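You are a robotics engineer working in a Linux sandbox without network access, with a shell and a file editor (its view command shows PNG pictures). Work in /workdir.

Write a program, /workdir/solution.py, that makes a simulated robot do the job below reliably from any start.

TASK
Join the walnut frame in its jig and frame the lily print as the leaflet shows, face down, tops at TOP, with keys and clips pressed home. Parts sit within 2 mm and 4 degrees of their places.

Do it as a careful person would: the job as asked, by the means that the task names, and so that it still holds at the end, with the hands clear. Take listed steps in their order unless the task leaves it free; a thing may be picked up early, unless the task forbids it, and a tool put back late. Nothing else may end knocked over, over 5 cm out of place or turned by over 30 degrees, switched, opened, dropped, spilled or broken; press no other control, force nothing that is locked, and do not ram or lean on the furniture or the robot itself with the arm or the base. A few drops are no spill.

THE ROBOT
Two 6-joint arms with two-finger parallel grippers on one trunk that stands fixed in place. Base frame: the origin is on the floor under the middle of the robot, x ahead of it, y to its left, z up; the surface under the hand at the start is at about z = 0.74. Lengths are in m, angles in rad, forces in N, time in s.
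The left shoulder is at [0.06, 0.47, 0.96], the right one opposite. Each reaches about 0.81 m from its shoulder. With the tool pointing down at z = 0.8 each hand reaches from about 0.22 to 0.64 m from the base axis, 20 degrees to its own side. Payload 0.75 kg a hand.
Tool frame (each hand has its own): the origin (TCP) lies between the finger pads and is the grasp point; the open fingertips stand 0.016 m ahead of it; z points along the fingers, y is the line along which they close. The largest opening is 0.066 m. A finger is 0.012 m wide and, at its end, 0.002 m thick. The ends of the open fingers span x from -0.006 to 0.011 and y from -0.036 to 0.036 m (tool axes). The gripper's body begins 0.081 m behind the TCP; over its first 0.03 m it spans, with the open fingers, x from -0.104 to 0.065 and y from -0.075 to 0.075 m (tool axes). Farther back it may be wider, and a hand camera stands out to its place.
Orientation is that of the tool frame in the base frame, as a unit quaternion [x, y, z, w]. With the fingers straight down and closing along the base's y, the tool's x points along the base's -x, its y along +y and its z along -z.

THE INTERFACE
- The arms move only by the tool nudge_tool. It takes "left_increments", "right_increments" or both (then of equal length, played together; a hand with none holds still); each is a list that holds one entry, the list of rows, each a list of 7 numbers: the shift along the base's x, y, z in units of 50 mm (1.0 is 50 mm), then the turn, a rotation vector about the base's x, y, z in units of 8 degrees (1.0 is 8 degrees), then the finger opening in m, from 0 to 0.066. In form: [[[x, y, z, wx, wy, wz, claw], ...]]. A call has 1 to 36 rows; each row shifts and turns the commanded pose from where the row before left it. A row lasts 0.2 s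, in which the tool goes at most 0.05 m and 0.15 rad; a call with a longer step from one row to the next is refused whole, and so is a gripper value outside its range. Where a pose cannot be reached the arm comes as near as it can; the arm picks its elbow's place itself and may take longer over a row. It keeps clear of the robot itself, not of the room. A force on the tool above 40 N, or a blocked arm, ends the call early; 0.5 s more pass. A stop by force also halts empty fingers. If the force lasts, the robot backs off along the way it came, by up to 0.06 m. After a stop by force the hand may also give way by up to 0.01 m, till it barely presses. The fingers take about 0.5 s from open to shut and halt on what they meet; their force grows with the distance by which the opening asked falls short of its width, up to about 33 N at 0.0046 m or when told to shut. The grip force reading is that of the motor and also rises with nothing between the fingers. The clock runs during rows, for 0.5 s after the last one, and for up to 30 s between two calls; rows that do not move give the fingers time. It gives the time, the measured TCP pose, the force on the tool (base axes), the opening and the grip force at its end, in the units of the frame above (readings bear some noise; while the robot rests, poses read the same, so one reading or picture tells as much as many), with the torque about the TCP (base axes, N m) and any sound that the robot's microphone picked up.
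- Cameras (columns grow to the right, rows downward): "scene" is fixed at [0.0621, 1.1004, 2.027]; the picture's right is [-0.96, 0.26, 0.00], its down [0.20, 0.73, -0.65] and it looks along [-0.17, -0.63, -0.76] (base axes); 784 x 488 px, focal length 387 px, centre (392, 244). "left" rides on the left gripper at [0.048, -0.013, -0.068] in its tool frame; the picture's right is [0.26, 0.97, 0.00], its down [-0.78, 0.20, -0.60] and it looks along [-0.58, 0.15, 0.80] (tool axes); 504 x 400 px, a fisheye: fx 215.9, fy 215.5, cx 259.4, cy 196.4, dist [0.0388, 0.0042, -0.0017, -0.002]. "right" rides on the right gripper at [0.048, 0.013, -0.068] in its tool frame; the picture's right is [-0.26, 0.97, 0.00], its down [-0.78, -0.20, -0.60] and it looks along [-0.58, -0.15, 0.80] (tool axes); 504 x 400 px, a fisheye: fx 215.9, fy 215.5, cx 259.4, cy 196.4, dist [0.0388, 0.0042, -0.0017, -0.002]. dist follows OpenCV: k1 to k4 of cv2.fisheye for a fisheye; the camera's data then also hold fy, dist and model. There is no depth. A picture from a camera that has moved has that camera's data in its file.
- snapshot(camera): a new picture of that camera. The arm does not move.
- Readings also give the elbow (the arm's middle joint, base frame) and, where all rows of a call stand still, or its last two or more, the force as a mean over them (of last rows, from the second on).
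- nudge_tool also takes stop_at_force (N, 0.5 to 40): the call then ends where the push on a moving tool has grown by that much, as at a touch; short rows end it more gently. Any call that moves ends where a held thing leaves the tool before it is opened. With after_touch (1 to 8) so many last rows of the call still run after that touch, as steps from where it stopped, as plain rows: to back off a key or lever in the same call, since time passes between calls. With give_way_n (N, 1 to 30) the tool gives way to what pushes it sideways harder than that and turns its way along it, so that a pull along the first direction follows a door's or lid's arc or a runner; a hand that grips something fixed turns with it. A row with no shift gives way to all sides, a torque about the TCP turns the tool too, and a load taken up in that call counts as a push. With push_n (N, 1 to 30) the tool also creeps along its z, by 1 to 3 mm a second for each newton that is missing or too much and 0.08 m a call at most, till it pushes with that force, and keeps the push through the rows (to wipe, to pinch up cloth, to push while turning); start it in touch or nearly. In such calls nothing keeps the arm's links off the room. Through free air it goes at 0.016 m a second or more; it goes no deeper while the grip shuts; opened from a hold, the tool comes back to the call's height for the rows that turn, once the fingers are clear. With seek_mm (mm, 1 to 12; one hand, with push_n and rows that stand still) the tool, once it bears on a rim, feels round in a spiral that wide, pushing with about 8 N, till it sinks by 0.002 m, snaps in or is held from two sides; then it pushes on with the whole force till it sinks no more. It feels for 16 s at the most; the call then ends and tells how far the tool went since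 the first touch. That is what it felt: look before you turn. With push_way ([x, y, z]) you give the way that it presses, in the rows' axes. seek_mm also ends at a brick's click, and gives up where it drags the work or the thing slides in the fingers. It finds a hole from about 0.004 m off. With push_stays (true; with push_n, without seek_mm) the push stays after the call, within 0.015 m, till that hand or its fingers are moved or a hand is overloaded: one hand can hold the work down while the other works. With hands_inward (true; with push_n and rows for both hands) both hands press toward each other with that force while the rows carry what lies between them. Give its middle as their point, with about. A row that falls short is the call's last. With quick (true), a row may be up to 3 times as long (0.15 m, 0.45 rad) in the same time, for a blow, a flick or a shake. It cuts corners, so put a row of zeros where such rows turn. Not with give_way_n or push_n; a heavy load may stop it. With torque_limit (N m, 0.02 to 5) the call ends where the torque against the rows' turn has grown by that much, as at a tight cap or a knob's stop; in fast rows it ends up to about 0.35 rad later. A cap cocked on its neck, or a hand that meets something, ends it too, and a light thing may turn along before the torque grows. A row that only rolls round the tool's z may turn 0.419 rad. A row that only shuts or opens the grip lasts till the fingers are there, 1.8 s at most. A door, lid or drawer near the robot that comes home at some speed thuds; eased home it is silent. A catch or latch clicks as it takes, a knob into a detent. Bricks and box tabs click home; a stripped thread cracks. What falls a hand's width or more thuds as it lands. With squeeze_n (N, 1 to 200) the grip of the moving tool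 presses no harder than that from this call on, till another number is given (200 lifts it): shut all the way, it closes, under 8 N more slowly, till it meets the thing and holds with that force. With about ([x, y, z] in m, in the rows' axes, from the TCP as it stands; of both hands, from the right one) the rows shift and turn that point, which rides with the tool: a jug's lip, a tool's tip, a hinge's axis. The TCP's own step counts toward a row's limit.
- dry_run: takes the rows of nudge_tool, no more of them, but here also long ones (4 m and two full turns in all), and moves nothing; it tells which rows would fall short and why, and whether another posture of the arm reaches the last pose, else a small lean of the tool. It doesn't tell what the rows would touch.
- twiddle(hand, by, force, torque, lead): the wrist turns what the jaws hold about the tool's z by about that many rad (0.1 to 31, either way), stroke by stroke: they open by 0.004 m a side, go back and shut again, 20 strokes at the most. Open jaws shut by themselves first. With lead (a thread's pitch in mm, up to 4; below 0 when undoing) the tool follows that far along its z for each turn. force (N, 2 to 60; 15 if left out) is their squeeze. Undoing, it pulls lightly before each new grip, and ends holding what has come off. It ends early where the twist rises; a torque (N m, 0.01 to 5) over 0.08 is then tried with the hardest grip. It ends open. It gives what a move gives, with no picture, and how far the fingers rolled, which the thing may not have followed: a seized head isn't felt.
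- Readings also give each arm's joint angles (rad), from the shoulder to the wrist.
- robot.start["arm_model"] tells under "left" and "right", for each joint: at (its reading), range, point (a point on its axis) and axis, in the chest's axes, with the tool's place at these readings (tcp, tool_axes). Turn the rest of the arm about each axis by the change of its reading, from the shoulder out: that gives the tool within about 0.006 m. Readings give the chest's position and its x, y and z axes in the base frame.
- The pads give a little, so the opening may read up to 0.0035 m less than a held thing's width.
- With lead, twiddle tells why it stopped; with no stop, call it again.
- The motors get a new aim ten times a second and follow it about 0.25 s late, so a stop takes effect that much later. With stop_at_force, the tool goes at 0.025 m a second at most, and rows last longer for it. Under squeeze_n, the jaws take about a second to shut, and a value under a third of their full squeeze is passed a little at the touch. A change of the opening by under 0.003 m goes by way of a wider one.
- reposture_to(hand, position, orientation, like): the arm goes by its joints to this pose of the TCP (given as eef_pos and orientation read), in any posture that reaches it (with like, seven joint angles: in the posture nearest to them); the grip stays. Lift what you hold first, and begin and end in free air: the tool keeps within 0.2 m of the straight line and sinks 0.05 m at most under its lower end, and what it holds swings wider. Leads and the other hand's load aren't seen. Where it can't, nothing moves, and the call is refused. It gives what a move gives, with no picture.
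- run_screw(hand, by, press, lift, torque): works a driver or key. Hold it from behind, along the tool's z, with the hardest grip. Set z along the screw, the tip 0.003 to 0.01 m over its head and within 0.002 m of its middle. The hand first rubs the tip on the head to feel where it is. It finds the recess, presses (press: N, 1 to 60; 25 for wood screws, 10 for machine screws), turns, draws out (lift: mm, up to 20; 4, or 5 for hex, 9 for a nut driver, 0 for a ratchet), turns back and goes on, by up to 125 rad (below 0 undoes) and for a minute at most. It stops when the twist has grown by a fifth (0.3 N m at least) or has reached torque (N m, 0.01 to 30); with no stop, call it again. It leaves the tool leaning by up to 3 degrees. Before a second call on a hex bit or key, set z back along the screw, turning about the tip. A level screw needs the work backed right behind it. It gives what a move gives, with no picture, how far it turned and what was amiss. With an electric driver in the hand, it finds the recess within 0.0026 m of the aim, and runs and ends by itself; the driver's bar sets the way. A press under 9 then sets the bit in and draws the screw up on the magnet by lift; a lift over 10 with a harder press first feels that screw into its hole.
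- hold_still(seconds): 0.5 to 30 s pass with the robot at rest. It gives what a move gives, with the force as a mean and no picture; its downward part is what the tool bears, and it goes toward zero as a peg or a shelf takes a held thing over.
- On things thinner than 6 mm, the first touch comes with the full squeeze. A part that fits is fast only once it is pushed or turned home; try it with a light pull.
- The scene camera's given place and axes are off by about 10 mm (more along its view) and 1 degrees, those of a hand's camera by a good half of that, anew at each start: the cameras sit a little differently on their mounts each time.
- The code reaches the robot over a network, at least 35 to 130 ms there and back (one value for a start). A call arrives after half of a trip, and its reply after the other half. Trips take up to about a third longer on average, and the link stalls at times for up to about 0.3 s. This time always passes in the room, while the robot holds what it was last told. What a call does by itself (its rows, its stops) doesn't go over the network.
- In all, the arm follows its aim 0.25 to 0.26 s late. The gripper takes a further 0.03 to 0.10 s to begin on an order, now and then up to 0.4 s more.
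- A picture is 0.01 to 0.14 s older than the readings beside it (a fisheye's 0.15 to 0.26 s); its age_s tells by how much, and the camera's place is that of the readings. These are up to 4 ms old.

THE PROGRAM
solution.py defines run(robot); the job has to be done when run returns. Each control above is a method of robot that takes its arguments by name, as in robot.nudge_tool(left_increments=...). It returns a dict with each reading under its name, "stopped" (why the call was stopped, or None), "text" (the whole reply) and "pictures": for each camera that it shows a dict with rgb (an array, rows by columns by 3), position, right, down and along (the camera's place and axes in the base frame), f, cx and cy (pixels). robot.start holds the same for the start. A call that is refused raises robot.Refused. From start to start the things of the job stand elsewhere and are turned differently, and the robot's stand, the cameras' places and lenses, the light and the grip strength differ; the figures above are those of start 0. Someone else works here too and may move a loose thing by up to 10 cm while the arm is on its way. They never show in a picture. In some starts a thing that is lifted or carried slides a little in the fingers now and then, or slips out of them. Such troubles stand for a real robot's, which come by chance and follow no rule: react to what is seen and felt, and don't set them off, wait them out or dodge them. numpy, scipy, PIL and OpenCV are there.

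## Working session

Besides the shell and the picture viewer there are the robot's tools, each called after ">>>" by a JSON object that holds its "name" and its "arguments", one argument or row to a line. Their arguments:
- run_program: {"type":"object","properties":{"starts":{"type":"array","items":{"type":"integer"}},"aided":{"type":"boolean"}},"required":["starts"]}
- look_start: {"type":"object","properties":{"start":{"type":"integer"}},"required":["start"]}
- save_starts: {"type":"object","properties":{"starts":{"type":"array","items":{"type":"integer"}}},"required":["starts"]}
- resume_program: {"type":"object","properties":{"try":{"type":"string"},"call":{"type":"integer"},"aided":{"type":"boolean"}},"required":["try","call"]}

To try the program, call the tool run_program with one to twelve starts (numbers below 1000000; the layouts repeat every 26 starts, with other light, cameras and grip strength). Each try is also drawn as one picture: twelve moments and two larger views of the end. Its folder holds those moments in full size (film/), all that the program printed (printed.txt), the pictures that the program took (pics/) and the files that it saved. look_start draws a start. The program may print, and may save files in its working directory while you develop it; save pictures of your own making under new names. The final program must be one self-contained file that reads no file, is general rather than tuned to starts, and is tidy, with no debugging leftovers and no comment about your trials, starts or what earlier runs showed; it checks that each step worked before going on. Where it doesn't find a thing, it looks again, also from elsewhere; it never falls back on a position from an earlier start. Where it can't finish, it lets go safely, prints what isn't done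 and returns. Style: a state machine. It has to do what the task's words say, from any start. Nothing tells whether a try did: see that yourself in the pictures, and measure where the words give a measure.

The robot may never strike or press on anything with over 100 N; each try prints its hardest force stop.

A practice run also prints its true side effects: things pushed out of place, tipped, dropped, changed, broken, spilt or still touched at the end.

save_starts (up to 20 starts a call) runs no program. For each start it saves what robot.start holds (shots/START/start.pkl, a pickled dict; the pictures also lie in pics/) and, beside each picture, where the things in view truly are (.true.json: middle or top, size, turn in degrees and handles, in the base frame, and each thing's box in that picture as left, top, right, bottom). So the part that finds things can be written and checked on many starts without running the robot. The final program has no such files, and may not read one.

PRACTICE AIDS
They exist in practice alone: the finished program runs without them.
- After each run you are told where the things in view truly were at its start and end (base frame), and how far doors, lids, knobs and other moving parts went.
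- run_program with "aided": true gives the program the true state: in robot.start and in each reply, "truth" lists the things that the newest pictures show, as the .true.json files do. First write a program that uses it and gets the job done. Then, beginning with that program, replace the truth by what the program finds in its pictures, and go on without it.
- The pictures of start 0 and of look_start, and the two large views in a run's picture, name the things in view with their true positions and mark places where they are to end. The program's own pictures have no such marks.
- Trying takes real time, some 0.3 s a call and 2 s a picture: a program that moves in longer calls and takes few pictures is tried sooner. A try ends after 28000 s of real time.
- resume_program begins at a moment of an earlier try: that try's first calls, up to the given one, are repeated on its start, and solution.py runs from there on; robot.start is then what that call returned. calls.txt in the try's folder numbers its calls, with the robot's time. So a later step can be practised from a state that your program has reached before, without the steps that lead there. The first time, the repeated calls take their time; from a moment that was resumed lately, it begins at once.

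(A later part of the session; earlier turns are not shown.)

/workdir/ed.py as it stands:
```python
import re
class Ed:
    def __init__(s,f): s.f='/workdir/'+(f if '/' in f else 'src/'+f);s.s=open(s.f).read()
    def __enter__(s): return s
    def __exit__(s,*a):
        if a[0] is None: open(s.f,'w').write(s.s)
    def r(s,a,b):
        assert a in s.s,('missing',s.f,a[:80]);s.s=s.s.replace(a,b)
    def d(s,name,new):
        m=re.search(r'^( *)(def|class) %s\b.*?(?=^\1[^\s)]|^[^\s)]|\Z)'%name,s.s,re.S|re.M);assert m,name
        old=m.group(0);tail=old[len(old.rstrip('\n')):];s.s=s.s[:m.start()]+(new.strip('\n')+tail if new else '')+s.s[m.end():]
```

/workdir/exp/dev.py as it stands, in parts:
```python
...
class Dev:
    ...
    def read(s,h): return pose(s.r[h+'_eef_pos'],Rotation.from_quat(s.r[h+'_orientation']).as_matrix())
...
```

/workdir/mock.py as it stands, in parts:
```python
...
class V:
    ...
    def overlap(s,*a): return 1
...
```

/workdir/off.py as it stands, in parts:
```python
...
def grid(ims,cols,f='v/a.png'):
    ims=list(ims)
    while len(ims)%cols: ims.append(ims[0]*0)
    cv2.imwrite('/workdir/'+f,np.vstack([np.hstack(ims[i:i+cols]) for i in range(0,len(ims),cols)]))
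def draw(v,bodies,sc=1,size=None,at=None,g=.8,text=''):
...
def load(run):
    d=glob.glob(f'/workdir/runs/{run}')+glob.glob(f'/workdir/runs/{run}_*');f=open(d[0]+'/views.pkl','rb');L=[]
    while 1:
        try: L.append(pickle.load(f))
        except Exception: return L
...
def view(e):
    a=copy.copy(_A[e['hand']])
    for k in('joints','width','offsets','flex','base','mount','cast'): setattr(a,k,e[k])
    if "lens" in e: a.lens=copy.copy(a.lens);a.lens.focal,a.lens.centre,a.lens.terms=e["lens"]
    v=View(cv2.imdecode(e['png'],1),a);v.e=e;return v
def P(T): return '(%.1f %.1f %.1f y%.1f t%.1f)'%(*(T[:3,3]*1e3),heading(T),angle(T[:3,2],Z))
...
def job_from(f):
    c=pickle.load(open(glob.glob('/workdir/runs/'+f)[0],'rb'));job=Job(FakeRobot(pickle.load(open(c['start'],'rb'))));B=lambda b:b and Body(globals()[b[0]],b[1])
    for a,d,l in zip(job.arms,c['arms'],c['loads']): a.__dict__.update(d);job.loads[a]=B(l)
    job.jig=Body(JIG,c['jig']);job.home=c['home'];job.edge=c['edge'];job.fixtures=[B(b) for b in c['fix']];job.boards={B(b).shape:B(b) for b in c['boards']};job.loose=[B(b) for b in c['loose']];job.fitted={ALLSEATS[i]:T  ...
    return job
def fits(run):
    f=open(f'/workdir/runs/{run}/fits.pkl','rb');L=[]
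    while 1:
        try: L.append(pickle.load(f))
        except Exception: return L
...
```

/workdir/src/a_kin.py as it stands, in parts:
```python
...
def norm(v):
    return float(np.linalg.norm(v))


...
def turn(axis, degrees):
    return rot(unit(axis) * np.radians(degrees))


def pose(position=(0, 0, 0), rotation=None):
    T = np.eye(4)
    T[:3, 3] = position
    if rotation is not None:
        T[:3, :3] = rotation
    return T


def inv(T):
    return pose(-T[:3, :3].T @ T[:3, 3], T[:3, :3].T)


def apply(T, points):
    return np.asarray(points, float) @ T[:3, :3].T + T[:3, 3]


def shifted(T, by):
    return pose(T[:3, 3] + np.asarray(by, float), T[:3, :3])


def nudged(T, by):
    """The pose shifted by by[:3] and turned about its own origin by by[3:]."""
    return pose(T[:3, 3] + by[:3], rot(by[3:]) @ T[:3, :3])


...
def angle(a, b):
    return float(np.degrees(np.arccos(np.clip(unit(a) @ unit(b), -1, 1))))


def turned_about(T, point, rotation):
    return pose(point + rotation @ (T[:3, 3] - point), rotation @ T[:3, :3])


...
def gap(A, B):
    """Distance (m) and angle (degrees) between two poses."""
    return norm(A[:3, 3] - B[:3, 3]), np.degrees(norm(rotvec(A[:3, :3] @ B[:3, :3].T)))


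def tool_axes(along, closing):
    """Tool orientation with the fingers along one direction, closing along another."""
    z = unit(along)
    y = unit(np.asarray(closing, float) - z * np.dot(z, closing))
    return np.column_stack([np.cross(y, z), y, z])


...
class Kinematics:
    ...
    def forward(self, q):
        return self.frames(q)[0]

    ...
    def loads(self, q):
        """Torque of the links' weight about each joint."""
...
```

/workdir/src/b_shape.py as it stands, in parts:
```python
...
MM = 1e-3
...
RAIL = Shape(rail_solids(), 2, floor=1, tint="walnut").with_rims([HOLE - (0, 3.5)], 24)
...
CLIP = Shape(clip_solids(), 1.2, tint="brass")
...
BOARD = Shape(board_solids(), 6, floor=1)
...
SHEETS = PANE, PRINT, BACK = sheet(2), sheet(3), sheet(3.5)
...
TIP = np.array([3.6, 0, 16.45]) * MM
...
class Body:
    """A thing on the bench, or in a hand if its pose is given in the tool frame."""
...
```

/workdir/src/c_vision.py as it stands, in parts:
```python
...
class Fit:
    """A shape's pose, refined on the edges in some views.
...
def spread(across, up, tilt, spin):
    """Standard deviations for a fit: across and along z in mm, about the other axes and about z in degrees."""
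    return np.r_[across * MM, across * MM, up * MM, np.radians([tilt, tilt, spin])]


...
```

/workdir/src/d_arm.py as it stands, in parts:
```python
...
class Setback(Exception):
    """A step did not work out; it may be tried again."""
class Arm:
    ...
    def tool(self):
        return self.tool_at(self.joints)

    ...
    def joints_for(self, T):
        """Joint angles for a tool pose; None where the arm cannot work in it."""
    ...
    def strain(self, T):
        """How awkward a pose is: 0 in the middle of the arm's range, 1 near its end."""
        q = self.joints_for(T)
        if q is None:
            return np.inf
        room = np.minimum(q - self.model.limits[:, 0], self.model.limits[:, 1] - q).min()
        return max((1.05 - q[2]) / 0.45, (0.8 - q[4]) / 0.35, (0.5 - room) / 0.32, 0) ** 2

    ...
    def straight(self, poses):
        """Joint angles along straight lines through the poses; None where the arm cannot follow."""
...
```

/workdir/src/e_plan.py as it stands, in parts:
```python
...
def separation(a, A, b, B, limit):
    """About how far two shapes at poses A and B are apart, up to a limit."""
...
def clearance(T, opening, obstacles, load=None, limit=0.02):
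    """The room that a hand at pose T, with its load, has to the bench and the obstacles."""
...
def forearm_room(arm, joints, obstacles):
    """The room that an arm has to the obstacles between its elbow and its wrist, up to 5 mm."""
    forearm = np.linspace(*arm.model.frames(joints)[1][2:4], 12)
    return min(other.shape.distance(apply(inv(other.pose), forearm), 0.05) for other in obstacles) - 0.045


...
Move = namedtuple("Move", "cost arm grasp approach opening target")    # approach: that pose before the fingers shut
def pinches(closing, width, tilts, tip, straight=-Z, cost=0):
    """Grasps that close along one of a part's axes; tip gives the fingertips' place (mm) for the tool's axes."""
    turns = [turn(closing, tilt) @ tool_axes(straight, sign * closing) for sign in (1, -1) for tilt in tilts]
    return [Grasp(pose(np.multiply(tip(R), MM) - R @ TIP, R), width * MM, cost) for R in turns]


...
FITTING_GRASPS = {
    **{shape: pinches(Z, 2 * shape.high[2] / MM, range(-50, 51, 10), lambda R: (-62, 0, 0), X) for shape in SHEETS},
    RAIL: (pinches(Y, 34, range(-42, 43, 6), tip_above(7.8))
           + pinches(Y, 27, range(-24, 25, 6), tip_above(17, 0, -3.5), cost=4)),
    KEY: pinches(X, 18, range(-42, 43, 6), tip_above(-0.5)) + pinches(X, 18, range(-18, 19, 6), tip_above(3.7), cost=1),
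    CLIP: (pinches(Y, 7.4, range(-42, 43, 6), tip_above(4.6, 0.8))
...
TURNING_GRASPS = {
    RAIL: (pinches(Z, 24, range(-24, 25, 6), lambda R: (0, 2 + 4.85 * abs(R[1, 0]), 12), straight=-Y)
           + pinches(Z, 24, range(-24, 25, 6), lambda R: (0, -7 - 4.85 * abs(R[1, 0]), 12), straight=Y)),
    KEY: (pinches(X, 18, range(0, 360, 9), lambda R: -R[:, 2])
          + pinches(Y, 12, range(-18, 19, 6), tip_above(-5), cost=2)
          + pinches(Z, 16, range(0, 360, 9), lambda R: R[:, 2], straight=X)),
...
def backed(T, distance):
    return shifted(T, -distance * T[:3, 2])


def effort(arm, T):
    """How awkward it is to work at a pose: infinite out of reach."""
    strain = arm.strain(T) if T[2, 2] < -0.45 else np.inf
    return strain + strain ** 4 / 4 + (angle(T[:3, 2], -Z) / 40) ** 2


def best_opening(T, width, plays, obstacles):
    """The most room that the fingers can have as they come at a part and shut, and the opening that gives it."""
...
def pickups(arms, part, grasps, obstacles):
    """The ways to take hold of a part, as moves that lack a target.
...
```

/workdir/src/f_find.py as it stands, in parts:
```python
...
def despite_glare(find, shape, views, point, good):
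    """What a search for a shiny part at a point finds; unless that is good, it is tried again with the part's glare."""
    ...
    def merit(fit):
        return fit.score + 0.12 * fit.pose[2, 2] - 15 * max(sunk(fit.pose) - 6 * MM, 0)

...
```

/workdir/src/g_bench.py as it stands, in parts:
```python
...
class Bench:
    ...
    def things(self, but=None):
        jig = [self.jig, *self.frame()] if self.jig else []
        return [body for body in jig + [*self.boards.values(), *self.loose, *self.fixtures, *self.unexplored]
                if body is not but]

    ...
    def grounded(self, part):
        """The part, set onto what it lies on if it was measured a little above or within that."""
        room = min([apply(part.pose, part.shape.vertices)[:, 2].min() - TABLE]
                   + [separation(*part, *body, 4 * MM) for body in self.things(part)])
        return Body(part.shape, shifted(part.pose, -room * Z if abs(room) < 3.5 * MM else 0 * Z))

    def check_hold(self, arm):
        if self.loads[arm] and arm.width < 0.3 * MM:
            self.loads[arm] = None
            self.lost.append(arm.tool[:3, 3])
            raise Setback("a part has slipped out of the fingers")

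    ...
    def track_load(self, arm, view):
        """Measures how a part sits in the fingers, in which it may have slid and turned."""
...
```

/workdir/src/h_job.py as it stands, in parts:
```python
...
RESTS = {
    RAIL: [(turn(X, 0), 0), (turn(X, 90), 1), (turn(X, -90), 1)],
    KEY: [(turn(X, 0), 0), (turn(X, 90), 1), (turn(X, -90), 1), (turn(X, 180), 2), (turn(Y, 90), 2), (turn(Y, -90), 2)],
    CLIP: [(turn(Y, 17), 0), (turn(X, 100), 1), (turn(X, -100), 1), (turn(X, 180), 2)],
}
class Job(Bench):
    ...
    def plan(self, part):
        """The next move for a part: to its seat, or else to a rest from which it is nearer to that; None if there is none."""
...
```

View /workdir/v/a.png

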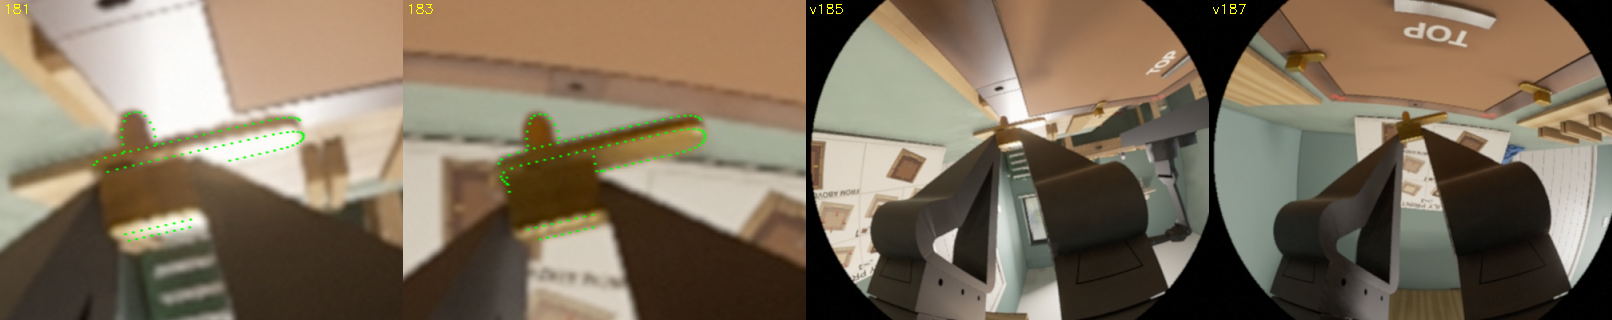

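```bash
cd /workdir; cat > t90.py <<'E'
from off import *
ims=[]
for r in ('036_start59','036_start40','035_start33','035_start44','036_start43','036_start27'):
    L=load(r)
    for i,f in enumerate(fits(r)):
        if f['who']=='track_load' and f['shape']=='CLIP':
            v=view(L[f['views'][0]]);g=f['guess'];axes=v.tool[:3,:3]
            if v.width<4*MM: continue
            F=[Fit(CLIP,nudged(g,np.r_[axes@(x,0,z)*MM,by*axes[:,1]]),[v],np.r_[np.multiply((1.5,.15,.5),MM),np.radians((.2,2,.2))],(5,4,3,2,1.5),tint=None,axes=v.tool) for x,z in product((0,-4,4),(0,3.5)) for by in(0,-.3,.3)]
            b=max(F,key=lambda x:x.score-np.dot(gap(x.pose,g),(20,.002)))
            pin=lambda T:apply(T,(0,0,-7*MM))
            print(r,i,'w%.0f'%(v.width*1e3),'ov %.2f'%f['score'],'edge %.2f/%.2f n%d'%(F[0].score,b.score,b.count),'vs guess',((pin(b.pose)-pin(g))*1e3).round(1),'vs tint',((pin(b.pose)-pin(f['pose']))*1e3).round(1),round(gap(b.pose,f['pose'])[1]))
            if f['score']<.5 or norm(pin(b.pose)-pin(f['pose']))>.001: ims.append(draw(v,[(CLIP,b.pose)],2.5,(260,180),text='%s %d'%(r[-2:],i)))
grid(ims[:18],6)
E
python3 t90.py | awk '{print substr($0,10)}'
```

```text
59 142 w7 ov 0.93 edge 0.64/0.69 n74 vs guess [ 0.   0.9 -0.1] vs tint [-0.  0. -0.] 0
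59 150 w13 ov 0.88 edge 0.67/0.67 n81 vs guess [ 0.   0.3 -0.1] vs tint [-0.  -0.1 -0.2] 1
59 159 w7 ov 0.92 edge 0.75/0.75 n77 vs guess [-0.1  0.2  0.4] vs tint [-0.   0.   0.1] 0
59 162 w7 ov 0.91 edge 0.49/0.49 n55 vs guess [ 0.  0. -0.] vs tint [-0.1 -0.5 -0.1] 2
59 175 w13 ov 0.83 edge 0.53/0.70 n41 vs guess [ 1.  -2.6 -3.6] vs tint [ 1.1 -2.6 -3.8] 4
59 178 w30 ov 0.83 edge 0.58/0.58 n131 vs guess [ 0.   0.3 -0.2] vs tint [ 0.  0. -0.] 0
59 181 w13 ov 0.18 edge 0.59/0.59 n103 vs guess [ 0.3  0.4 -0.1] vs tint [ 0.3  0.4 -0.1] 6
59 182 w13 ov 0.19 edge 0.58/0.58 n103 vs guess [ 0.3  0.5 -0.1] vs tint [ 0.3  0.5 -0.1] 7
59 183 w13 ov 0.65 edge 0.29/0.52 n116 vs guess [-1.4 -1.4 -2.7] vs tint [-3.2 -0.4  0.7] 1
59 186 w13 ov 0.78 edge 0.64/0.64 n62 vs guess [ 0.  -0.4 -0.4] vs tint [-0.   0.  -0.1] 0
40 135 w7 ov 0.93 edge 0.63/0.63 n75 vs guess [-0.   1.4 -0.2] vs tint [ 0.  0. -0.] 0
40 143 w13 ov 0.71 edge 0.70/0.70 n110 vs guess [0.2 0.2 0.3] vs tint [-0.2  0.2  0.1] 0
40 146 w7 ov 0.92 edge 0.62/0.64 n88 vs guess [-0.1 -0.4  0.1] vs tint [-0. -0. -0.] 0
40 154 w13 ov 0.88 edge 0.67/0.67 n85 vs guess [-0.1 -0.5 -0. ] vs tint [-0.  -0.1 -0.1] 0
40 162 w30 ov 0.86 edge 0.63/0.63 n129 vs guess [0.  1.  0.6] vs tint [0.  0.1 0.7] 3
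40 165 w13 ov 0.19 edge 0.53/0.68 n103 vs guess [ 0.3  0.5 -0.6] vs tint [ 0.3  0.5 -0.6] 8
40 166 w13 ov 0.21 edge 0.54/0.69 n103 vs guess [ 0.3  0.4 -0.5] vs tint [ 0.3  0.4 -0.5] 9
40 167 w13 ov 0.76 edge 0.50/0.57 n107 vs guess [ 1.1 -0.4 -0.9] vs tint [0.9 0.2 0.2] 4
40 170 w13 ov 0.79 edge 0.14/0.41 n75 vs guess [ 0.2  3.  -2.6] vs tint [0.3 6.3 0.1] 15
40 173 w13 ov 0.90 edge 0.36/0.45 n44 vs guess [-2.5  2.4  0.9] vs tint [-2.8  2.7  0.8] 14
40 176 w13 ov 0.89 edge 0.54/0.57 n52 vs guess [ 0.9  0.3 -0.6] vs tint [-0.  0. -0.] 0
40 179 w13 ov 0.21 edge 0.57/0.58 n105 vs guess [0.1 1.8 0.1] vs tint [0.1 1.8 0.1] 13
40 180 w13 ov 0.20 edge 0.59/0.62 n107 vs guess [0.2 2.1 0. ] vs tint [0.2 2.1 0. ] 13
40 181 w13 ov 0.79 edge 0.64/0.65 n109 vs guess [ 1.8  0.2 -0.3] vs tint [0.8 0.1 0.1] 3
40 184 w13 ov 0.90 edge 0.62/0.69 n76 vs guess [-0.1  2.   1.4] vs tint [0. 0. 0.] 0
33 136 w7 ov 0.92 edge 0.54/0.54 n79 vs guess [ 0.1 -0.   0.3] vs tint [ 0.  -0.5  0.1] 1
33 144 w13 ov 0.84 edge 0.56/0.56 n84 vs guess [ 0.1  1.3 -0.2] vs tint [ 0.  -0.1  0.1] 0
33 153 w7 ov 0.92 edge 0.49/0.50 n64 vs guess [-0.   0.5 -0.3] vs tint [ 0.  -0.  -0.3] 0
33 156 w7 ov 0.90 edge 0.57/0.57 n60 vs guess [-0.   0.1  0.1] vs tint [-0.   0.2  0. ] 1
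33 175 w13 ov 0.19 edge 0.68/0.68 n101 vs guess [ 0.1 -0.8 -0.5] vs tint [ 0.1 -0.8 -0.5] 1
33 176 w13 ov 0.19 edge 0.69/0.69 n101 vs guess [ 0.1 -1.  -0.5] vs tint [ 0.1 -1.  -0.5] 1
33 177 w13 ov 0.62 edge 0.76/0.76 n104 vs guess [-0.8 -0.6 -0.8] vs tint [-0.1 -0.   0. ] 0
33 180 w13 ov 0.87 edge 0.23/0.59 n38 vs guess [-0.  -0.8 -0.8] vs tint [ 0.   0.8 -0.1] 3
33 183 w13 ov 0.89 edge 0.65/0.79 n40 vs guess [ 0.1  3.  -3.2] vs tint [ 0.1  2.3 -3.4] 14
33 186 w13 ov 0.90 edge 0.36/0.62 n42 vs guess [-2.9  1.7  0.1] vs tint [-0.  0.  0.] 0
33 189 w12 ov 0.85 edge 0.52/0.74 n38 vs guess [ 0.   1.4 -4.5] vs tint [0.  0.1 0. ] 0
44 132 w7 ov 0.91 edge 0.57/0.60 n90 vs guess [0.  0.3 0.2] vs tint [-0.   0.1 -0.1] 0
44 140 w7 ov 0.84 edge 0.60/0.60 n61 vs guess [-0.5  0.1  0. ] vs tint [-0.  0.  0.] 0
44 148 w13 ov 0.79 edge 0.50/0.58 n56 vs guess [ 0.  -1.4 -0.4] vs tint [-0.  -0.  -0.1] 0
44 151 w7 ov 0.91 edge 0.57/0.58 n63 vs guess [-0.2 -0.4  0.3] vs tint [ 0.  -0.1 -0. ] 0
44 171 w13 ov 0.27 edge 0.55/0.55 n102 vs guess [0.2 0.5 0.3] vs tint [0.3 3.6 1.3] 20
44 174 w13 ov 0.62 edge 0.57/0.57 n85 vs guess [-0.1  0.3 -0. ] vs tint [-0.2  1.9  2.9] 20
44 177 w13 ov 0.40 edge 0.64/0.64 n105 vs guess [ 0.2 -0.4 -0.2] vs tint [-0.1 -0.9 -0. ] 3
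43 151 w13 ov 0.80 edge 0.44/0.56 n51 vs guess [-0.1 -2.  -0. ] vs tint [ 0.  -0.1  0. ] 0
43 159 w7 ov 0.87 edge 0.69/0.69 n97 vs guess [-0.2 -0.3  0. ] vs tint [ 0. -0.  0.] 0
43 166 w7 ov 0.88 edge 0.62/0.62 n63 vs guess [-0.   0.1  0.1] vs tint [-0.  0. -0.] 0
43 170 w13 ov 0.79 edge 0.68/0.68 n85 vs guess [-0.2 -0.  -0.4] vs tint [ 0.  -0.  -0.1] 0
43 181 w13 ov 0.66 edge 0.43/0.50 n41 vs guess [ 1.6  0.  -0.1] vs tint [-0. -0.  0.] 0
43 185 w30 ov 0.79 edge 0.62/0.62 n135 vs guess [-0.1 -0.3  0.2] vs tint [ 0.  -0.1 -0.1] 0
43 188 w13 ov 0.74 edge 0.43/0.57 n41 vs guess [ 1.4  0.5 -0.5] vs tint [0. 0. 0.] 0
43 191 w7 ov 0.95 edge 0.65/0.66 n42 vs guess [-1.1  0.1 -1. ] vs tint [-0.3 -0.  -0.4] 1
27 147 w7 ov 0.87 edge 0.63/0.63 n93 vs guess [-0.3 -1.2  0.7] vs tint [-0.  -0.7  0.1] 0
27 155 w13 ov 0.77 edge 0.68/0.68 n89 vs guess [-0.   0.5 -0.4] vs tint [ 0. -0.  0.] 0
27 163 w7 ov 0.86 edge 0.68/0.68 n78 vs guess [ 0.  -0.3  0.2] vs tint [0. 0. 0.] 0
27 167 w7 ov 0.81 edge 0.34/0.62 n67 vs guess [ 0.1 -1.6  0.3] vs tint [-0. -0.  0.] 0
27 184 w13 ov 0.68 edge 0.67/0.68 n111 vs guess [ 0.4 -0.6 -0.5] vs tint [-0.  -0.5  0.1] 2
27 187 w30 ov 0.66 edge 0.64/0.64 n117 vs guess [0.1 0.8 1.1] vs tint [-0.1  0.8  0.5] 8
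27 190 w13 ov 0.81 edge 0.63/0.63 n30 vs guess [-0.  -0.3 -1. ] vs tint [-0.1 -2.2 -1.1] 13
```

View /workdir/v/a.png

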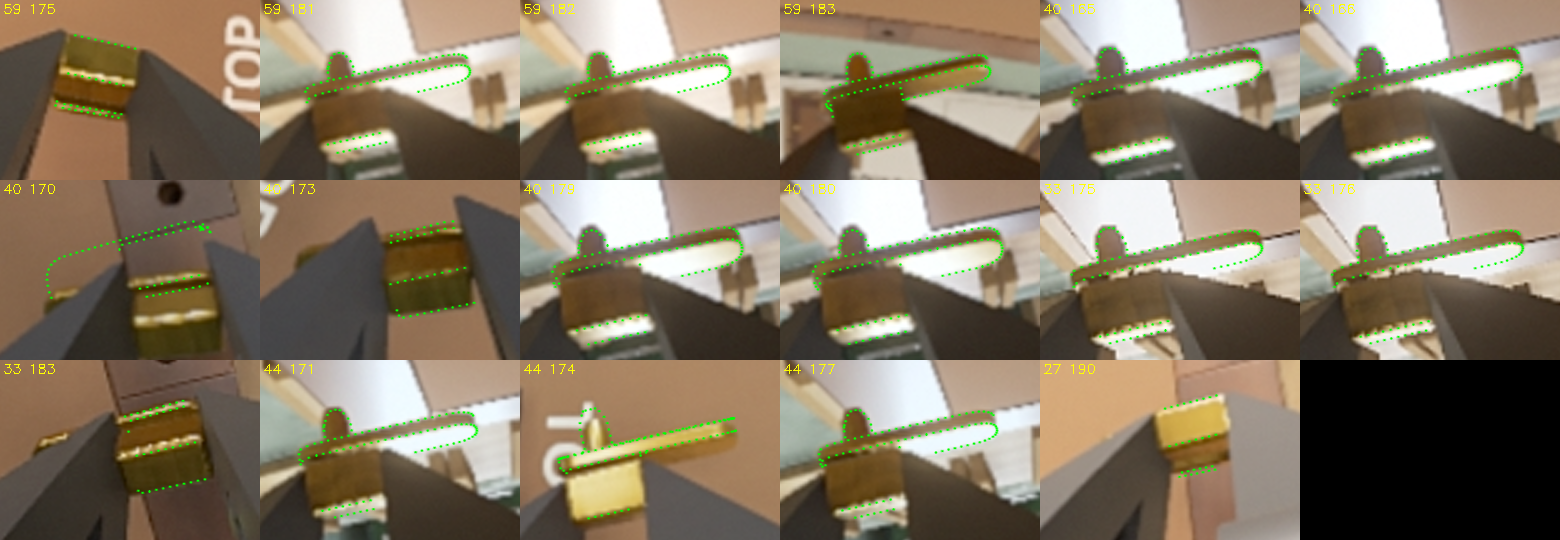

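```bash
cd /workdir; cat > p14.py <<'E'
from ed import *
with Ed('g_bench.py') as e:
    e.d('track_load','''    def track_load(self, arm, view):
        """Measures how a part sits in the fingers, in which it may have slid and turned."""
        self.check_hold(arm)
        load, axes = self.loads[arm], view.tool[:3, :3]
        shape, guess = load.shape, view.tool @ load.pose

        def fits(slides, pitch, mm, degrees, reaches, tint):
            return [Fit(shape, nudged(guess, np.r_[axes @ (x, 0, z) * MM, by * axes[:, 1]]), [view],
                        np.r_[np.multiply(mm, MM), np.radians(degrees)], reaches, tint=tint, axes=view.tool)
                    for x, z in slides for by in (0, -pitch, pitch)]

        def small_fit(tint, merit):
            return max(fits(product((0, -4, 4), (0, 3.5)), 0.3, (1.5, 0.15, 0.5), (0.2, 2, 0.2), (5, 4, 3, 2, 1.5), tint),
                       key=lambda fit: merit(fit) - np.dot(gap(fit.pose, guess), (20, 0.002)))

        def by_colour():
            best = small_fit(shape.tint, lambda fit: view.overlap(shape, fit.pose) + 0.3 * fit.score)
            best.score = view.overlap(shape, best.pose)
            return best

        if shape is RAIL:
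            fit = max(fits(((0, 0), (0, 4), (-4, 0), (4, 2), (0, 9), (-8, 2), (8, 2)), 0.15, (2, 0.3, 1), (0.05, 6, 1),
                           (7, 5, 4, 3, 2, 1.5, 1.5), RAIL.tint), key=lambda fit: fit.score - 8 * gap(fit.pose, guess)[0])
        else:
            fit = despite_glare(by_colour, shape, [view], apply(guess, shape.middle), 0.78)
            if fit.score < 0.5:    # glare may have washed the colour out
                fit = max(fit, small_fit(None, lambda fit: fit.score), key=lambda fit: fit.score)
        if fit.score < (0.3 if shape is RAIL else 0.45):
            raise Setback("a part is not in the fingers as it should be")
        load.pose = inv(view.tool) @ fit.pose
''')
E
PYTHONPATH=. python3 p14.py; cat > t91.py <<'E'
from off import *
job=job_from('036_start51/ck_n1.pkl');B=job.boards[BOARD].pose
S=globals()[sys.argv[1]];rng=np.random.default_rng(1);C=Counter();bad=[];t=time.time()
for R,turns in RESTS[S]:
  n=0
  while n<int(sys.argv[2]):
    x,y,h=rng.uniform(-45,-12),rng.uniform(-60,60),rng.uniform(0,360)
    T=pose(rotation=turn(Z,h)@R)@pose(-S.middle);T=shifted(T,(x*MM,y*MM,11.05*MM-apply(T,S.vertices)[:,2].min()))
    if separation(S,T,BOARD,pose(),MM)<0: continue
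    n+=1;part=Body(S,B@T);job.loose=[part]
    H=[m for m in pickups([job.left],part,FITTING_GRASPS[S]+TURNING_GRASPS[S],job.things(part))]
    c=min((m.cost for m in H),default=np.inf)
    C[turns,'ok' if c<4.5 else 'tight' if c<np.inf else 'none']+=1
    if c==np.inf: bad.append((turns,round(x),round(y),round(h)))
print(sorted(C.items()),bad,round(time.time()-t))
E
(OMP_NUM_THREADS=1 python3 t91.py CLIP 30 & OMP_NUM_THREADS=1 python3 t91.py KEY 12; wait)
```

```text
[((0, 'ok'), 12), ((1, 'none'), 1), ((1, 'ok'), 22), ((1, 'tight'), 1), ((2, 'none'), 9), ((2, 'ok'), 26), ((2, 'tight'), 1)] [(1, -33, -6, 132), (2, -28, -3, 195), (2, -24, 0, 13), (2, -22, -23, 185), (2, -36, -13, 192), (2, -27, 51, 1), (2, -34, 23, 194), (2, -34, 53, 348), (2, -23, 26, 207), (2, -28, -45, 189)] 21
[((0, 'ok'), 30), ((1, 'none'), 13), ((1, 'ok'), 41), ((1, 'tight'), 6), ((2, 'none'), 16), ((2, 'ok'), 13), ((2, 'tight'), 1)] [(1, -25, -30, 36), (1, -27, 9, 47), (1, -27, -16, 318), (1, -25, 27, 47), (1, -33, 5, 133), (1, -37, 33, 254), (1, -34, 29, 133), (1, -30, 23, 311), (1, -22, -38, 298), (1, -29, 11, 320), (1, -28, -51, 336), (1, -27, 19, 41), (1, -29, -2, 347), (2, -34, 58, 139), (2, -33, -10, 133), (2, -43, -32, 201), (2, -41, -15, 155), (2, -41, -41, 251), (2, -18, -8, 276), (2, -40, -7, 151), (2, -31, 2, 136), (2, -43, -14, 223), (2, -29, -6, 53), (2, -28, 9, 218), (2, -25, -37, 125), (2, -31, -38, 13), (2, -37, -36, 170), (2, -34, 53, 204), (2, -29, 10, 192)] 28
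```

```bash
cd /workdir; cat > p15.py <<'E'
from ed import *
with Ed('e_plan.py') as e:
    e.r('''           + pinches(Z, 2.1, (70, 80, 90, 100, -70, -80, -90, -100), lambda R: (16, 0, 1) + R[:, 2], straight=-X, cost=2)),
''','''           + pinches(Z, 2.1, (70, 80, 90, 100, -70, -80, -90, -100), lambda R: (16, 0, 1) + R[:, 2], straight=-X, cost=2)
           + pinches(Z, 2.1, (55, 90, 110, -55, -90, -110), lambda R: (19, 0, 1) - R[:, 2], straight=-X, cost=2.5)),
''')
    e.d('pickups','''def skews(part, grasp):
    """Angles at which the fingers may meet a part where reach or room is short; it aligns itself as they shut."""
    if part.shape in SHEETS:
        return 0, 4, -4, 8, -8, 11, -11, 14, -14
    if grasp.width < 3 * MM:
        return 0, 10, -10, 18, -18, 24, -24
    return (0, 8, -8, 14, -14) if part.shape is RAIL and 8 < angle(part.pose[:3, 2], Z) < 60 else (0,)


def pickups(arms, part, grasps, obstacles):
    """The ways to take hold of a part, as moves that lack a target."""
    plays = np.array([16, 12] if part.shape in SHEETS else [8, 5, 3, 2]) * MM
    for arm, grasp in product(arms, grasps):
        pads = apply(grasp.tool, TIP - 3 * MM * Z)
        approaches = [(turned_about(grasp.tool, pads, turn(grasp.tool[:3, 0], skew)), grasp.cost + (skew / 6) ** 2)
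                      for skew in skews(part, grasp)]
        for cost, approach in sorted(((effort(arm, part.pose @ at) + extra, at) for at, extra in approaches
                                      if part.pose[2, :3] @ at[:3, 2] < -0.45
                                      and arm.strain(shifted(part.pose @ at, 0.04 * Z)) < 1.7), key=lambda pair: pair[0]):
            T = part.pose @ approach
            if (cost < np.inf and forearm_room(arm, arm.joints_for(T), obstacles) > 0
                    and arm.straight([backed(T, 0.035), T, shifted(T, 0.04 * Z)])):
                room, opening = best_opening(T, grasp.width, plays, obstacles)
                if room > 0.3 * MM:
                    yield Move(cost + 2 * MM / room, arm, grasp, approach, opening, None)
                if room > 1.5 * MM:
                    break
''')
E
PYTHONPATH=. python3 p15.py; OMP_NUM_THREADS=1 python3 t91.py CLIP 30 & cat > t92.py <<'E'
from off import *
for f in ('036_start51/ck_n1.pkl','036_start51/ck_n4.pkl','036_start51/ck_n7.pkl','036_start51/ck_n10.pkl','036_start59/ck_n1.pkl','035_start33/ck_n1.pkl','036_start58/ck_n1.pkl'):
    job=job_from(f);part=[b for b in job.loose if b.shape is CLIP][-1];t=time.time();m=job.plan(part)
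    print(f,m and ('%.1f w %.0f/%.0f lean %.0f skew %.0f room %.1f'%(m.cost,m.grasp.width*1e3,m.opening*1e3,angle((part.pose@m.approach)[:3,2],-Z),gap(m.approach,m.grasp.tool)[1],1e3*clearance(job.grounded(part).pose@m.approach,m.opening,job.things(part))),bool(m.target.seat),round(angle(m.target.pose[:3,2],Z))),round(time.time()-t),flush=True)
E
OMP_NUM_THREADS=1 python3 t92.py; wait
```

```text
036_start51/ck_n1.pkl ('18.3 w 2/6 lean 13 skew 18 room 0.6', False, 100) 2
036_start51/ck_n4.pkl None 1
036_start51/ck_n7.pkl None 1
036_start51/ck_n10.pkl None 1
036_start59/ck_n1.pkl None 1
035_start33/ck_n1.pkl None 1
036_start58/ck_n1.pkl ('118.6 w 2/6 lean 24 skew 24 room 0.5', False, 100) 1
[((0, 'ok'), 30), ((1, 'none'), 3), ((1, 'ok'), 42), ((1, 'tight'), 15), ((2, 'none'), 16), ((2, 'ok'), 13), ((2, 'tight'), 1)] [(1, -25, -30, 36), (1, -25, 27, 47), (1, -22, -38, 298), (2, -34, 58, 139), (2, -33, -10, 133), (2, -43, -32, 201), (2, -41, -15, 155), (2, -41, -41, 251), (2, -18, -8, 276), (2, -40, -7, 151), (2, -31, 2, 136), (2, -43, -14, 223), (2, -29, -6, 53), (2, -28, 9, 218), (2, -25, -37, 125), (2, -31, -38, 13), (2, -37, -36, 170), (2, -34, 53, 204), (2, -29, 10, 192)] 43
```

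```bash
cd /workdir; cat > p16.py <<'E'
from ed import *
with Ed('e_plan.py') as e:
    e.r('''straight=-X, cost=2.5)),
''','''straight=-X, cost=2.5)
           + pinches(Z, 18.1, (60, 75, 90, 105, 120, -60, -75, -90, -105, -120), lambda R: (0, 2 * np.sign(R[1, 2]), 2),
                     straight=-X, cost=3)
           + [grasp for axis in (X, Y) for grasp in pinches(axis, 5, (0,), lambda R: (0, 0, -1.5), straight=Z, cost=3)]),
''')
    e.r('''    if grasp.width < 3 * MM:
''','''    if part.shape is CLIP and abs(grasp.tool[2, 1]) > 0.9:
''')
E
PYTHONPATH=. python3 p16.py; OMP_NUM_THREADS=1 python3 t91.py CLIP 30 & OMP_NUM_THREADS=1 python3 t92.py; wait; cat > t93.py <<'E'
from off import *
for f in ('036_start51/ck_n4.pkl','036_start51/ck_n10.pkl','036_start59/ck_n1.pkl','035_start33/ck_n1.pkl','036_start58/ck_n1.pkl'):
    job=job_from(f);part=job.grounded([b for b in job.loose if b.shape is CLIP][-1]);B=job.boards[BOARD].pose
    print(f,(apply(inv(B)@part.pose,np.array([(0,0,-7),(0,0,11),(23.8,0,1),(-6.9,0,1)])*MM)*1e3).round(1).tolist())
E
python3 t93.py
```

```text
036_start51/ck_n1.pkl ('18.3 w 2/6 lean 13 skew 18 room 0.6', False, 100) 2
036_start51/ck_n4.pkl None 1
036_start51/ck_n7.pkl None 1
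036_start51/ck_n10.pkl ('14.4 w 18/22 lean 15 skew 0 room 0.7', False, 100) 2
036_start59/ck_n1.pkl ('109.3 w 18/22 lean 15 skew 0 room 1.3', False, 100) 2
035_start33/ck_n1.pkl ('109.2 w 18/22 lean 16 skew 0 room 1.1', False, 100) 2
036_start58/ck_n1.pkl ('118.6 w 2/6 lean 24 skew 24 room 0.5', False, 100) 2
[((0, 'ok'), 30), ((1, 'none'), 2), ((1, 'ok'), 42), ((1, 'tight'), 16), ((2, 'none'), 4), ((2, 'ok'), 26)] [(1, -25, 27, 47), (1, -22, -38, 298), (2, -18, -8, 276), (2, -28, 9, 218), (2, -25, -37, 125), (2, -29, 10, 192)] 62
036_start51/ck_n4.pkl [[-36.1, -10.2, 18.1], [-22.3, 1.0, 15.3], [-15.1, -23.7, 16.0], [-34.3, 0.2, 17.1]]
036_start51/ck_n10.pkl [[-38.0, 5.4, 18.1], [-27.3, 19.6, 15.4], [-14.3, -2.8, 16.0], [-38.7, 15.9, 17.2]]
036_start59/ck_n1.pkl [[-32.9, 62.0, 18.0], [-17.8, 71.5, 15.4], [-13.6, 46.0, 16.0], [-29.8, 72.1, 17.1]]
035_start33/ck_n1.pkl [[-31.4, 61.6, 17.8], [-15.6, 70.0, 15.4], [-13.2, 44.3, 16.2], [-27.6, 71.4, 16.9]]
036_start58/ck_n1.pkl [[-39.1, 36.0, 17.8], [-29.9, 51.3, 15.3], [-14.7, 30.4, 16.2], [-40.9, 46.4, 16.9]]
```

```bash
cd /workdir; cat > t94.py <<'E'
from off import *
import re
for d in sorted(glob.glob('runs/0[123]*_start*/log.txt')):
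    r=d.split('/')[1];T=open(d).read().split('\n');shape=None;gc=None
    for l in T:
        w=l.split()
        if len(w)>4 and w[3]=='PLAN': shape=w[4]
        if len(w)>4 and w[3]=='grip': gc=int(w[1][1:]);gt=int(w[0])
        if 'slipped out' in l and gc:
            c=int(w[1][1:])
            try: Pl=[p for p in plays(r) if gc<=p['c']<=c]
            except Exception: continue
            h=Pl[0]['hand'];pos=[_A[h].model.forward(p['q'])[:3,3] for p in Pl if p['hand']==h]
            print(r,shape,gt,int(w[0])-gt,[(p*1e3).round().astype(int).tolist() for p in (pos[0],pos[-1])],len(pos),'path %.0f'%(1e3*sum(norm(a-b) for a,b in zip(pos,pos[1:]))))
E
python3 t94.py; cat > t95.py <<'E'
from off import *
r='036_start38';L=load(r);F=fits(r)
for k in (74,84):
  f=F[k];V=[view(L[i]) for i in f['views']];T=f['guess']
  for spin,roll in product((0,180),(0,-26,26,-90,90,180)):
    fd=tool_axes(T[:3,0],np.cross(Z,T[:3,0]))@turn(Y,-90);G=pose(apply(T,RAIL.middle),fd@turn(Z,spin)@turn(X,roll))@pose(-RAIL.middle)
    x=Fit(RAIL,G,V,spread(10,10,10,5),(6,4,3,2),tint=RAIL.tint,slack=MM);x=Fit(RAIL,x.pose,V,spread(10,10,10,5),(3,2,1.5,1.5),tint=RAIL.tint,slack=MM)
    print(k,spin,roll,'%.2f'%x.score,np.round([v.overlap(RAIL,x.pose) for v in V],2),P(x.pose),(apply(x.pose,RAIL.middle)*1e3).round(),round(x.pose[2,1],1))
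E
python3 t95.py
```

```text
74 0 0 0.49 [0.67 0.67 0.59] (491.4 -366.3 734.9 y171.9 t20.3) [ 492. -362.  746.] 0.3
74 0 -26 0.36 [0.55 0.68 0.5 ] (492.8 -354.3 739.3 y171.7 t19.4) [ 492. -358.  751.] -0.3
74 0 26 0.41 [0.63 0.65 0.54] (494.7 -370.8 732.9 y171.8 t37.1) [ 496. -364.  742.] 0.6
74 0 -90 0.47 [0.62 0.74 0.6 ] (491.6 -345.1 753.8 y172.1 t89.4) [ 490. -357.  754.] -1.0
74 0 90 0.37 [0.66 0.7  0.64] (492.1 -369.2 758.6 y171.9 t92.8) [ 494. -357.  758.] 1.0
74 0 180 0.42 [0.64 0.61 0.6 ] (495.3 -358.6 752.9 y171.7 t164.1) [ 495. -362.  741.] -0.3
74 180 0 0.38 [0.64 0.61 0.56] (491.9 -361.4 733.3 y-8.1 t8.6) [ 492. -360.  745.] -0.1
74 180 -26 0.49 [0.59 0.64 0.63] (487.9 -364.1 747.7 y-8.1 t28.9) [ 489. -358.  758.] -0.5
74 180 26 0.44 [0.55 0.6  0.59] (493.0 -352.7 743.3 y-8.2 t22.5) [ 492. -357.  754.] 0.4
74 180 -90 0.61 [0.59 0.73 0.6 ] (489.4 -368.3 755.7 y-8.3 t86.9) [ 491. -356.  756.] -1.0
74 180 90 0.52 [0.64 0.72 0.62] (494.6 -344.9 760.9 y-8.2 t95.0) [ 493. -357.  760.] 1.0
74 180 180 0.58 [0.67 0.61 0.56] (492.9 -359.5 748.2 y-8.1 t152.7) [ 492. -365.  738.] 0.5
84 0 0 0.36 [0.55 0.55 0.59] (407.1 -217.2 780.4 y-2.9 t19.6) [ 405. -214.  792.] -0.3
84 0 -26 0.42 [0.56 0.56 0.56] (409.6 -221.2 779.4 y-2.1 t33.2) [ 408. -215.  789.] -0.5
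84 0 26 0.42 [0.51 0.52 0.53] (413.5 -198.9 773.4 y-2.4 t42.2) [ 411. -207.  782.] 0.6
84 0 -90 0.43 [0.53 0.55 0.46] (412.7 -220.6 775.9 y-1.5 t93.6) [ 413. -209.  775.] -1.0
84 0 90 0.34 [0.47 0.51 0.48] (407.1 -198.0 788.7 y-1.1 t87.0) [ 407. -210.  789.] 1.0
84 0 180 0.35 [0.52 0.52 0.55] (407.5 -208.6 795.3 y-2.7 t160.1) [ 410. -212.  784.] 0.3
84 180 0 0.46 [0.52 0.5  0.58] (412.3 -215.4 773.8 y178.3 t12.1) [ 411. -213.  786.] 0.2
84 180 -26 0.33 [0.51 0.49 0.56] (412.9 -211.3 776.1 y177.8 t11.2) [ 411. -212.  788.] -0.1
84 180 26 0.41 [0.52 0.53 0.57] (410.4 -217.9 777.5 y178.4 t40.0) [ 410. -210.  787.] 0.6
84 180 -90 0.45 [0.47 0.54 0.43] (413.2 -196.1 777.7 y178.4 t90.3) [ 413. -208.  778.] -1.0
84 180 90 0.40 [0.51 0.56 0.47] (409.1 -221.9 781.9 y177.7 t87.6) [ 409. -210.  782.] 1.0
84 180 180 0.34 [0.52 0.53 0.5 ] (409.4 -206.2 795.7 y179.0 t168.7) [ 411. -208.  784.] -0.2Traceback (most recent call last):
  File "/workdir/t94.py", line 13, in <module>
    h=Pl[0]['hand'];pos=[_A[h].model.forward(p['q'])[:3,3] for p in Pl if p['hand']==h]
                         ^^
NameError: name '_A' is not defined
```

```bash
cd /workdir; sed -i 's/^import re$/import re,off;_A=off._A/' t94.py; python3 t94.py; sed -n '1,94p' src/b_shape.py
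```

```text
031_start20 BACK 1400 3 [[575, 248, 912], [574, 249, 954]] 2 path 41
033_start10 RAIL 318 8 [[585, -261, 774], [412, -153, 859]] 3 path 248
033_start17 RAIL 236 4 [[518, -421, 773], [517, -421, 815]] 2 path 42
036_start38 RAIL 330 6 [[553, -374, 775], [452, -235, 855]] 3 path 215


# ------------------------------------------------------------------ shapes

MM = 1e-3


class Shape:
    """A rigid body made of convex solids (corners in mm), with points along its edges."""

    def __init__(self, solids, step, floor=-np.inf, tint=None):
        self.tint, self.floor = tint, floor * MM
        self.corners = [np.array(solid, float) * MM for solid in solids]
        self.vertices = np.vstack(self.corners)
        self.low, self.high = self.vertices.min(axis=0), self.vertices.max(axis=0)
        self.middle, self.radius = (self.low + self.high) / 2, norm(self.high - self.low) / 2
        hulls = [ConvexHull(corners) for corners in self.corners]
        planes = [np.unique(np.round(hull.equations, 7) + 0.0, axis=0) for hull in hulls]
        self.stack = np.stack([np.resize(p, (max(map(len, planes)), 4)) for p in planes])
        points, tangents, faces, self.wires = [], [], [], []
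        for hull in hulls:
            first = len(points)
            for i, triangle in enumerate(hull.simplices):
                for k, j in enumerate(hull.neighbors[i]):
                    normals = hull.equations[[i, j], :3]
                    if j < i or normals[0] @ normals[1] > 0.9999:
                        continue
                    a, b = hull.points[np.delete(triangle, k)]
                    count = int(round(norm(b - a) / (step * MM)))
                    points += [a + (b - a) * (n + 0.5) / count for n in range(count)]
                    tangents += [unit(b - a)] * count
                    faces += [normals] * count
            self.wires.append(np.vstack([hull.points] + points[first:]))
        points, tangents, faces = np.array(points), np.array(tangents), np.array(faces)
        across = np.cross(tangents, faces[:, 0])
        filled = np.mean([self.depth(points + 0.1 * MM * (np.cos(t) * faces[:, 0] + np.sin(t) * across)) > 0
                          for t in (np.arange(36) + 0.37) * np.pi / 18], axis=0)
        keep = filled < 0.45
        skin = np.vstack([self.vertices, points[keep]])
        self.skin = skin[np.unique(np.round(skin / (max(step, 2) * MM)), axis=0, return_index=True)[1]]
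        self.points, self.tangents, self.faces = points[keep], tangents[keep], faces[keep]
        self.blunt = filled[keep] > 0.34

    def with_rims(self, outlines, height):
        """Adds the rims of holes in an upper face to the edges; their outlines run anticlockwise."""
        for outline in map(np.array, outlines):
            corners = np.c_[outline, np.full(len(outline), height)] * MM
            for a, b in zip(corners, np.roll(corners, -1, axis=0)):
                count = int(norm(b - a) / (1.5 * MM)) + 1
                self.points = np.vstack([self.points, np.linspace(a, b, 2 * count + 1)[1::2]])
                self.tangents = np.vstack([self.tangents, [unit(b - a)] * count])
                self.faces = np.vstack([self.faces, [[Z, np.cross(Z, unit(b - a))]] * count])
                self.blunt = np.r_[self.blunt, np.zeros(count, bool)]
        return self

    @cached_property
    def surface(self):
        """Points a millimetre apart just under the surface of a small body."""
        grid = np.stack(np.meshgrid(*[np.linspace(a + 0.5 * MM, b - 0.5 * MM, round((b - a) / (1.1 * MM)))
                                      for a, b in zip(self.low, self.high)]), axis=-1).reshape(-1, 3)
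        depth = self.depth(grid)
        return grid[(depth > 0.1 * MM) & (depth < 1.3 * MM)]

    def depth(self, points):
        """How deep points lie in the body; outside, about minus their distance."""
        return -(self.stack[..., :3] @ points.T + self.stack[..., 3:]).max(axis=1).min(axis=0)

    def distance(self, points, limit):
        """About how far the nearest of the points is from the body, up to a limit."""
        near = points[((points > self.low - limit) & (points < self.high + limit)).all(axis=1)]
        return min(limit, -self.depth(near).max()) if len(near) else limit

    def hides(self, eye, points, margin=-0.05 * MM):
        """Which of the points the body (grown by margin) hides from the eye."""
        height = (self.stack[..., :3] @ eye + self.stack[..., 3] - margin)[..., None]
        slope = self.stack[..., :3] @ (points - eye).T
        t = -height / np.where(np.abs(slope) < 1e-12, 1e-12, slope)
        enter = np.where(slope <= -1e-12, t, 0).max(axis=1, initial=0)
        leave = np.where(slope > -1e-12, t, 1).min(axis=1, initial=1)
        return (enter < leave).any(axis=0)

    def edges_seen(self, eye, upright):
        """Indices of the edge points in view, and which of them lie on an outline."""
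        facing = np.einsum("nfk,nk->nf", self.faces, unit(eye - self.points))
        outline = facing.min(axis=1) < 0
        shadowed = upright & (self.points[:, 2] <= self.floor)    # the edges on which a body stands are blurred
        index = np.flatnonzero((facing.max(axis=1) > 0) & (outline | ~self.blunt) & ~shadowed)
        index = index[~self.hides(eye, self.points[index])]
        return index, outline[index]


def prism(outline, bottom, top):
    return [(x, y, z) for x, y in outline for z in (bottom, top)]
```

```bash
cd /workdir; cat > t96.py <<'E'
from off import *
import copy
E_=copy.copy(RAIL);keep=(np.abs(RAIL.tangents[:,0])<.999)|(np.arange(len(RAIL.points))%6==0)
for k in('points','tangents','faces','blunt'): setattr(E_,k,getattr(RAIL,k)[keep])
print(len(RAIL.points),keep.sum())
r='036_start38';L=load(r);F=fits(r);ims=[]
for k in map(int,sys.argv[1:]):
  f=F[k];V=[view(L[i]) for i in f['views']];T=f['pose'];t=time.time();R=[]
  for spin,roll,al in product((0,180),(0,-90,90,180),(-20,-10,0,10,20)):
    fd=tool_axes(T[:3,0],np.cross(Z,T[:3,0]))@turn(Y,-90);G=pose(apply(T,RAIL.middle+al*MM*X),fd@turn(Z,spin)@turn(X,roll))@pose(-RAIL.middle)
    x=Fit(E_,G,V,spread(10,10,10,5),(8,6,4,3,2,1.5),tint=RAIL.tint,slack=MM);R.append((x.score,spin,roll,al,x.pose))
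  R.sort(key=lambda x:-x[0]);print(k,round(time.time()-t),[(np.round(np.array(x['centre'])*1e3).astype(int).tolist(),x['tilt']) for x in things(V[0].e,'rail') if x['tilt']>10])
  for s,spin,roll,al,p in R[:5]: print('  ','%.2f'%s,spin,roll,al,P(p),(apply(p,RAIL.middle)*1e3).round(),round(p[2,1],1))
  ims+=[draw(v,[(RAIL,R[0][4])],1.7,(500,300),text=k) for v in V]
grid(ims,3)
E
python3 t96.py 74 84 90 135
```

```text
698 328
74 1 [([512, -354, 768], 90)]
   0.68 0 90 20 (512.3 -346.4 766.4 y-8.2 t89.9) [ 511. -358.  766.] 1.0
   0.43 180 90 20 (509.2 -367.9 767.4 y172.0 t93.0) [ 511. -356.  767.] 1.0
   0.43 180 -90 20 (512.3 -348.8 754.3 y171.6 t89.3) [ 511. -361.  754.] -1.0
   0.40 0 180 20 (510.6 -359.6 760.4 y-7.2 t156.7) [ 510. -364.  749.] 0.4
   0.39 0 -90 20 (509.0 -370.8 756.8 y-8.3 t86.9) [ 511. -359.  757.] -1.0
84 1 [([438, -215, 788], 97)]
   0.66 0 90 20 (438.2 -205.7 788.1 y-1.5 t95.9) [ 438. -218.  787.] 1.0
   0.56 180 -90 20 (438.7 -198.4 770.7 y178.6 t111.8) [ 439. -210.  766.] -0.9
   0.55 180 -90 -20 (406.8 -200.1 779.1 y176.8 t112.2) [ 407. -211.  775.] -0.9
   0.54 180 -90 10 (435.5 -199.7 766.0 y178.9 t102.3) [ 436. -211.  763.] -1.0
   0.50 0 -90 20 (437.0 -225.9 760.9 y-1.5 t86.0) [ 437. -214.  762.] -1.0
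90 1 [([430, -221, 785], 115)]
   0.39 180 -90 0 (419.1 -195.1 777.4 y178.9 t95.9) [ 419. -207.  776.] -1.0
   0.39 180 -90 10 (425.8 -196.3 777.5 y178.0 t95.6) [ 425. -208.  776.] -1.0
   0.38 180 -90 -10 (408.5 -195.4 784.0 y179.1 t96.0) [ 408. -207.  783.] -1.0
   0.37 0 -90 0 (418.0 -219.3 783.2 y-0.0 t89.6) [ 418. -207.  783.] -1.0
   0.36 0 90 0 (422.4 -197.2 780.8 y-2.8 t97.8) [ 422. -209.  779.] 1.0
135 1 [([430, -221, 785], 115)]
   0.48 0 -90 20 (449.7 -231.5 762.3 y-8.4 t83.7) [ 451. -220.  764.] -1.0
   0.47 180 -90 0 (443.8 -204.4 760.5 y170.2 t97.1) [ 442. -216.  759.] -1.0
   0.46 180 -90 -10 (437.2 -203.9 768.4 y170.5 t96.7) [ 435. -216.  767.] -1.0
   0.45 180 -90 -20 (427.1 -202.1 756.6 y171.2 t97.0) [ 425. -214.  755.] -1.0
   0.42 180 180 -20 (417.6 -215.0 783.2 y171.6 t175.6) [ 418. -216.  771.] -0.1
```

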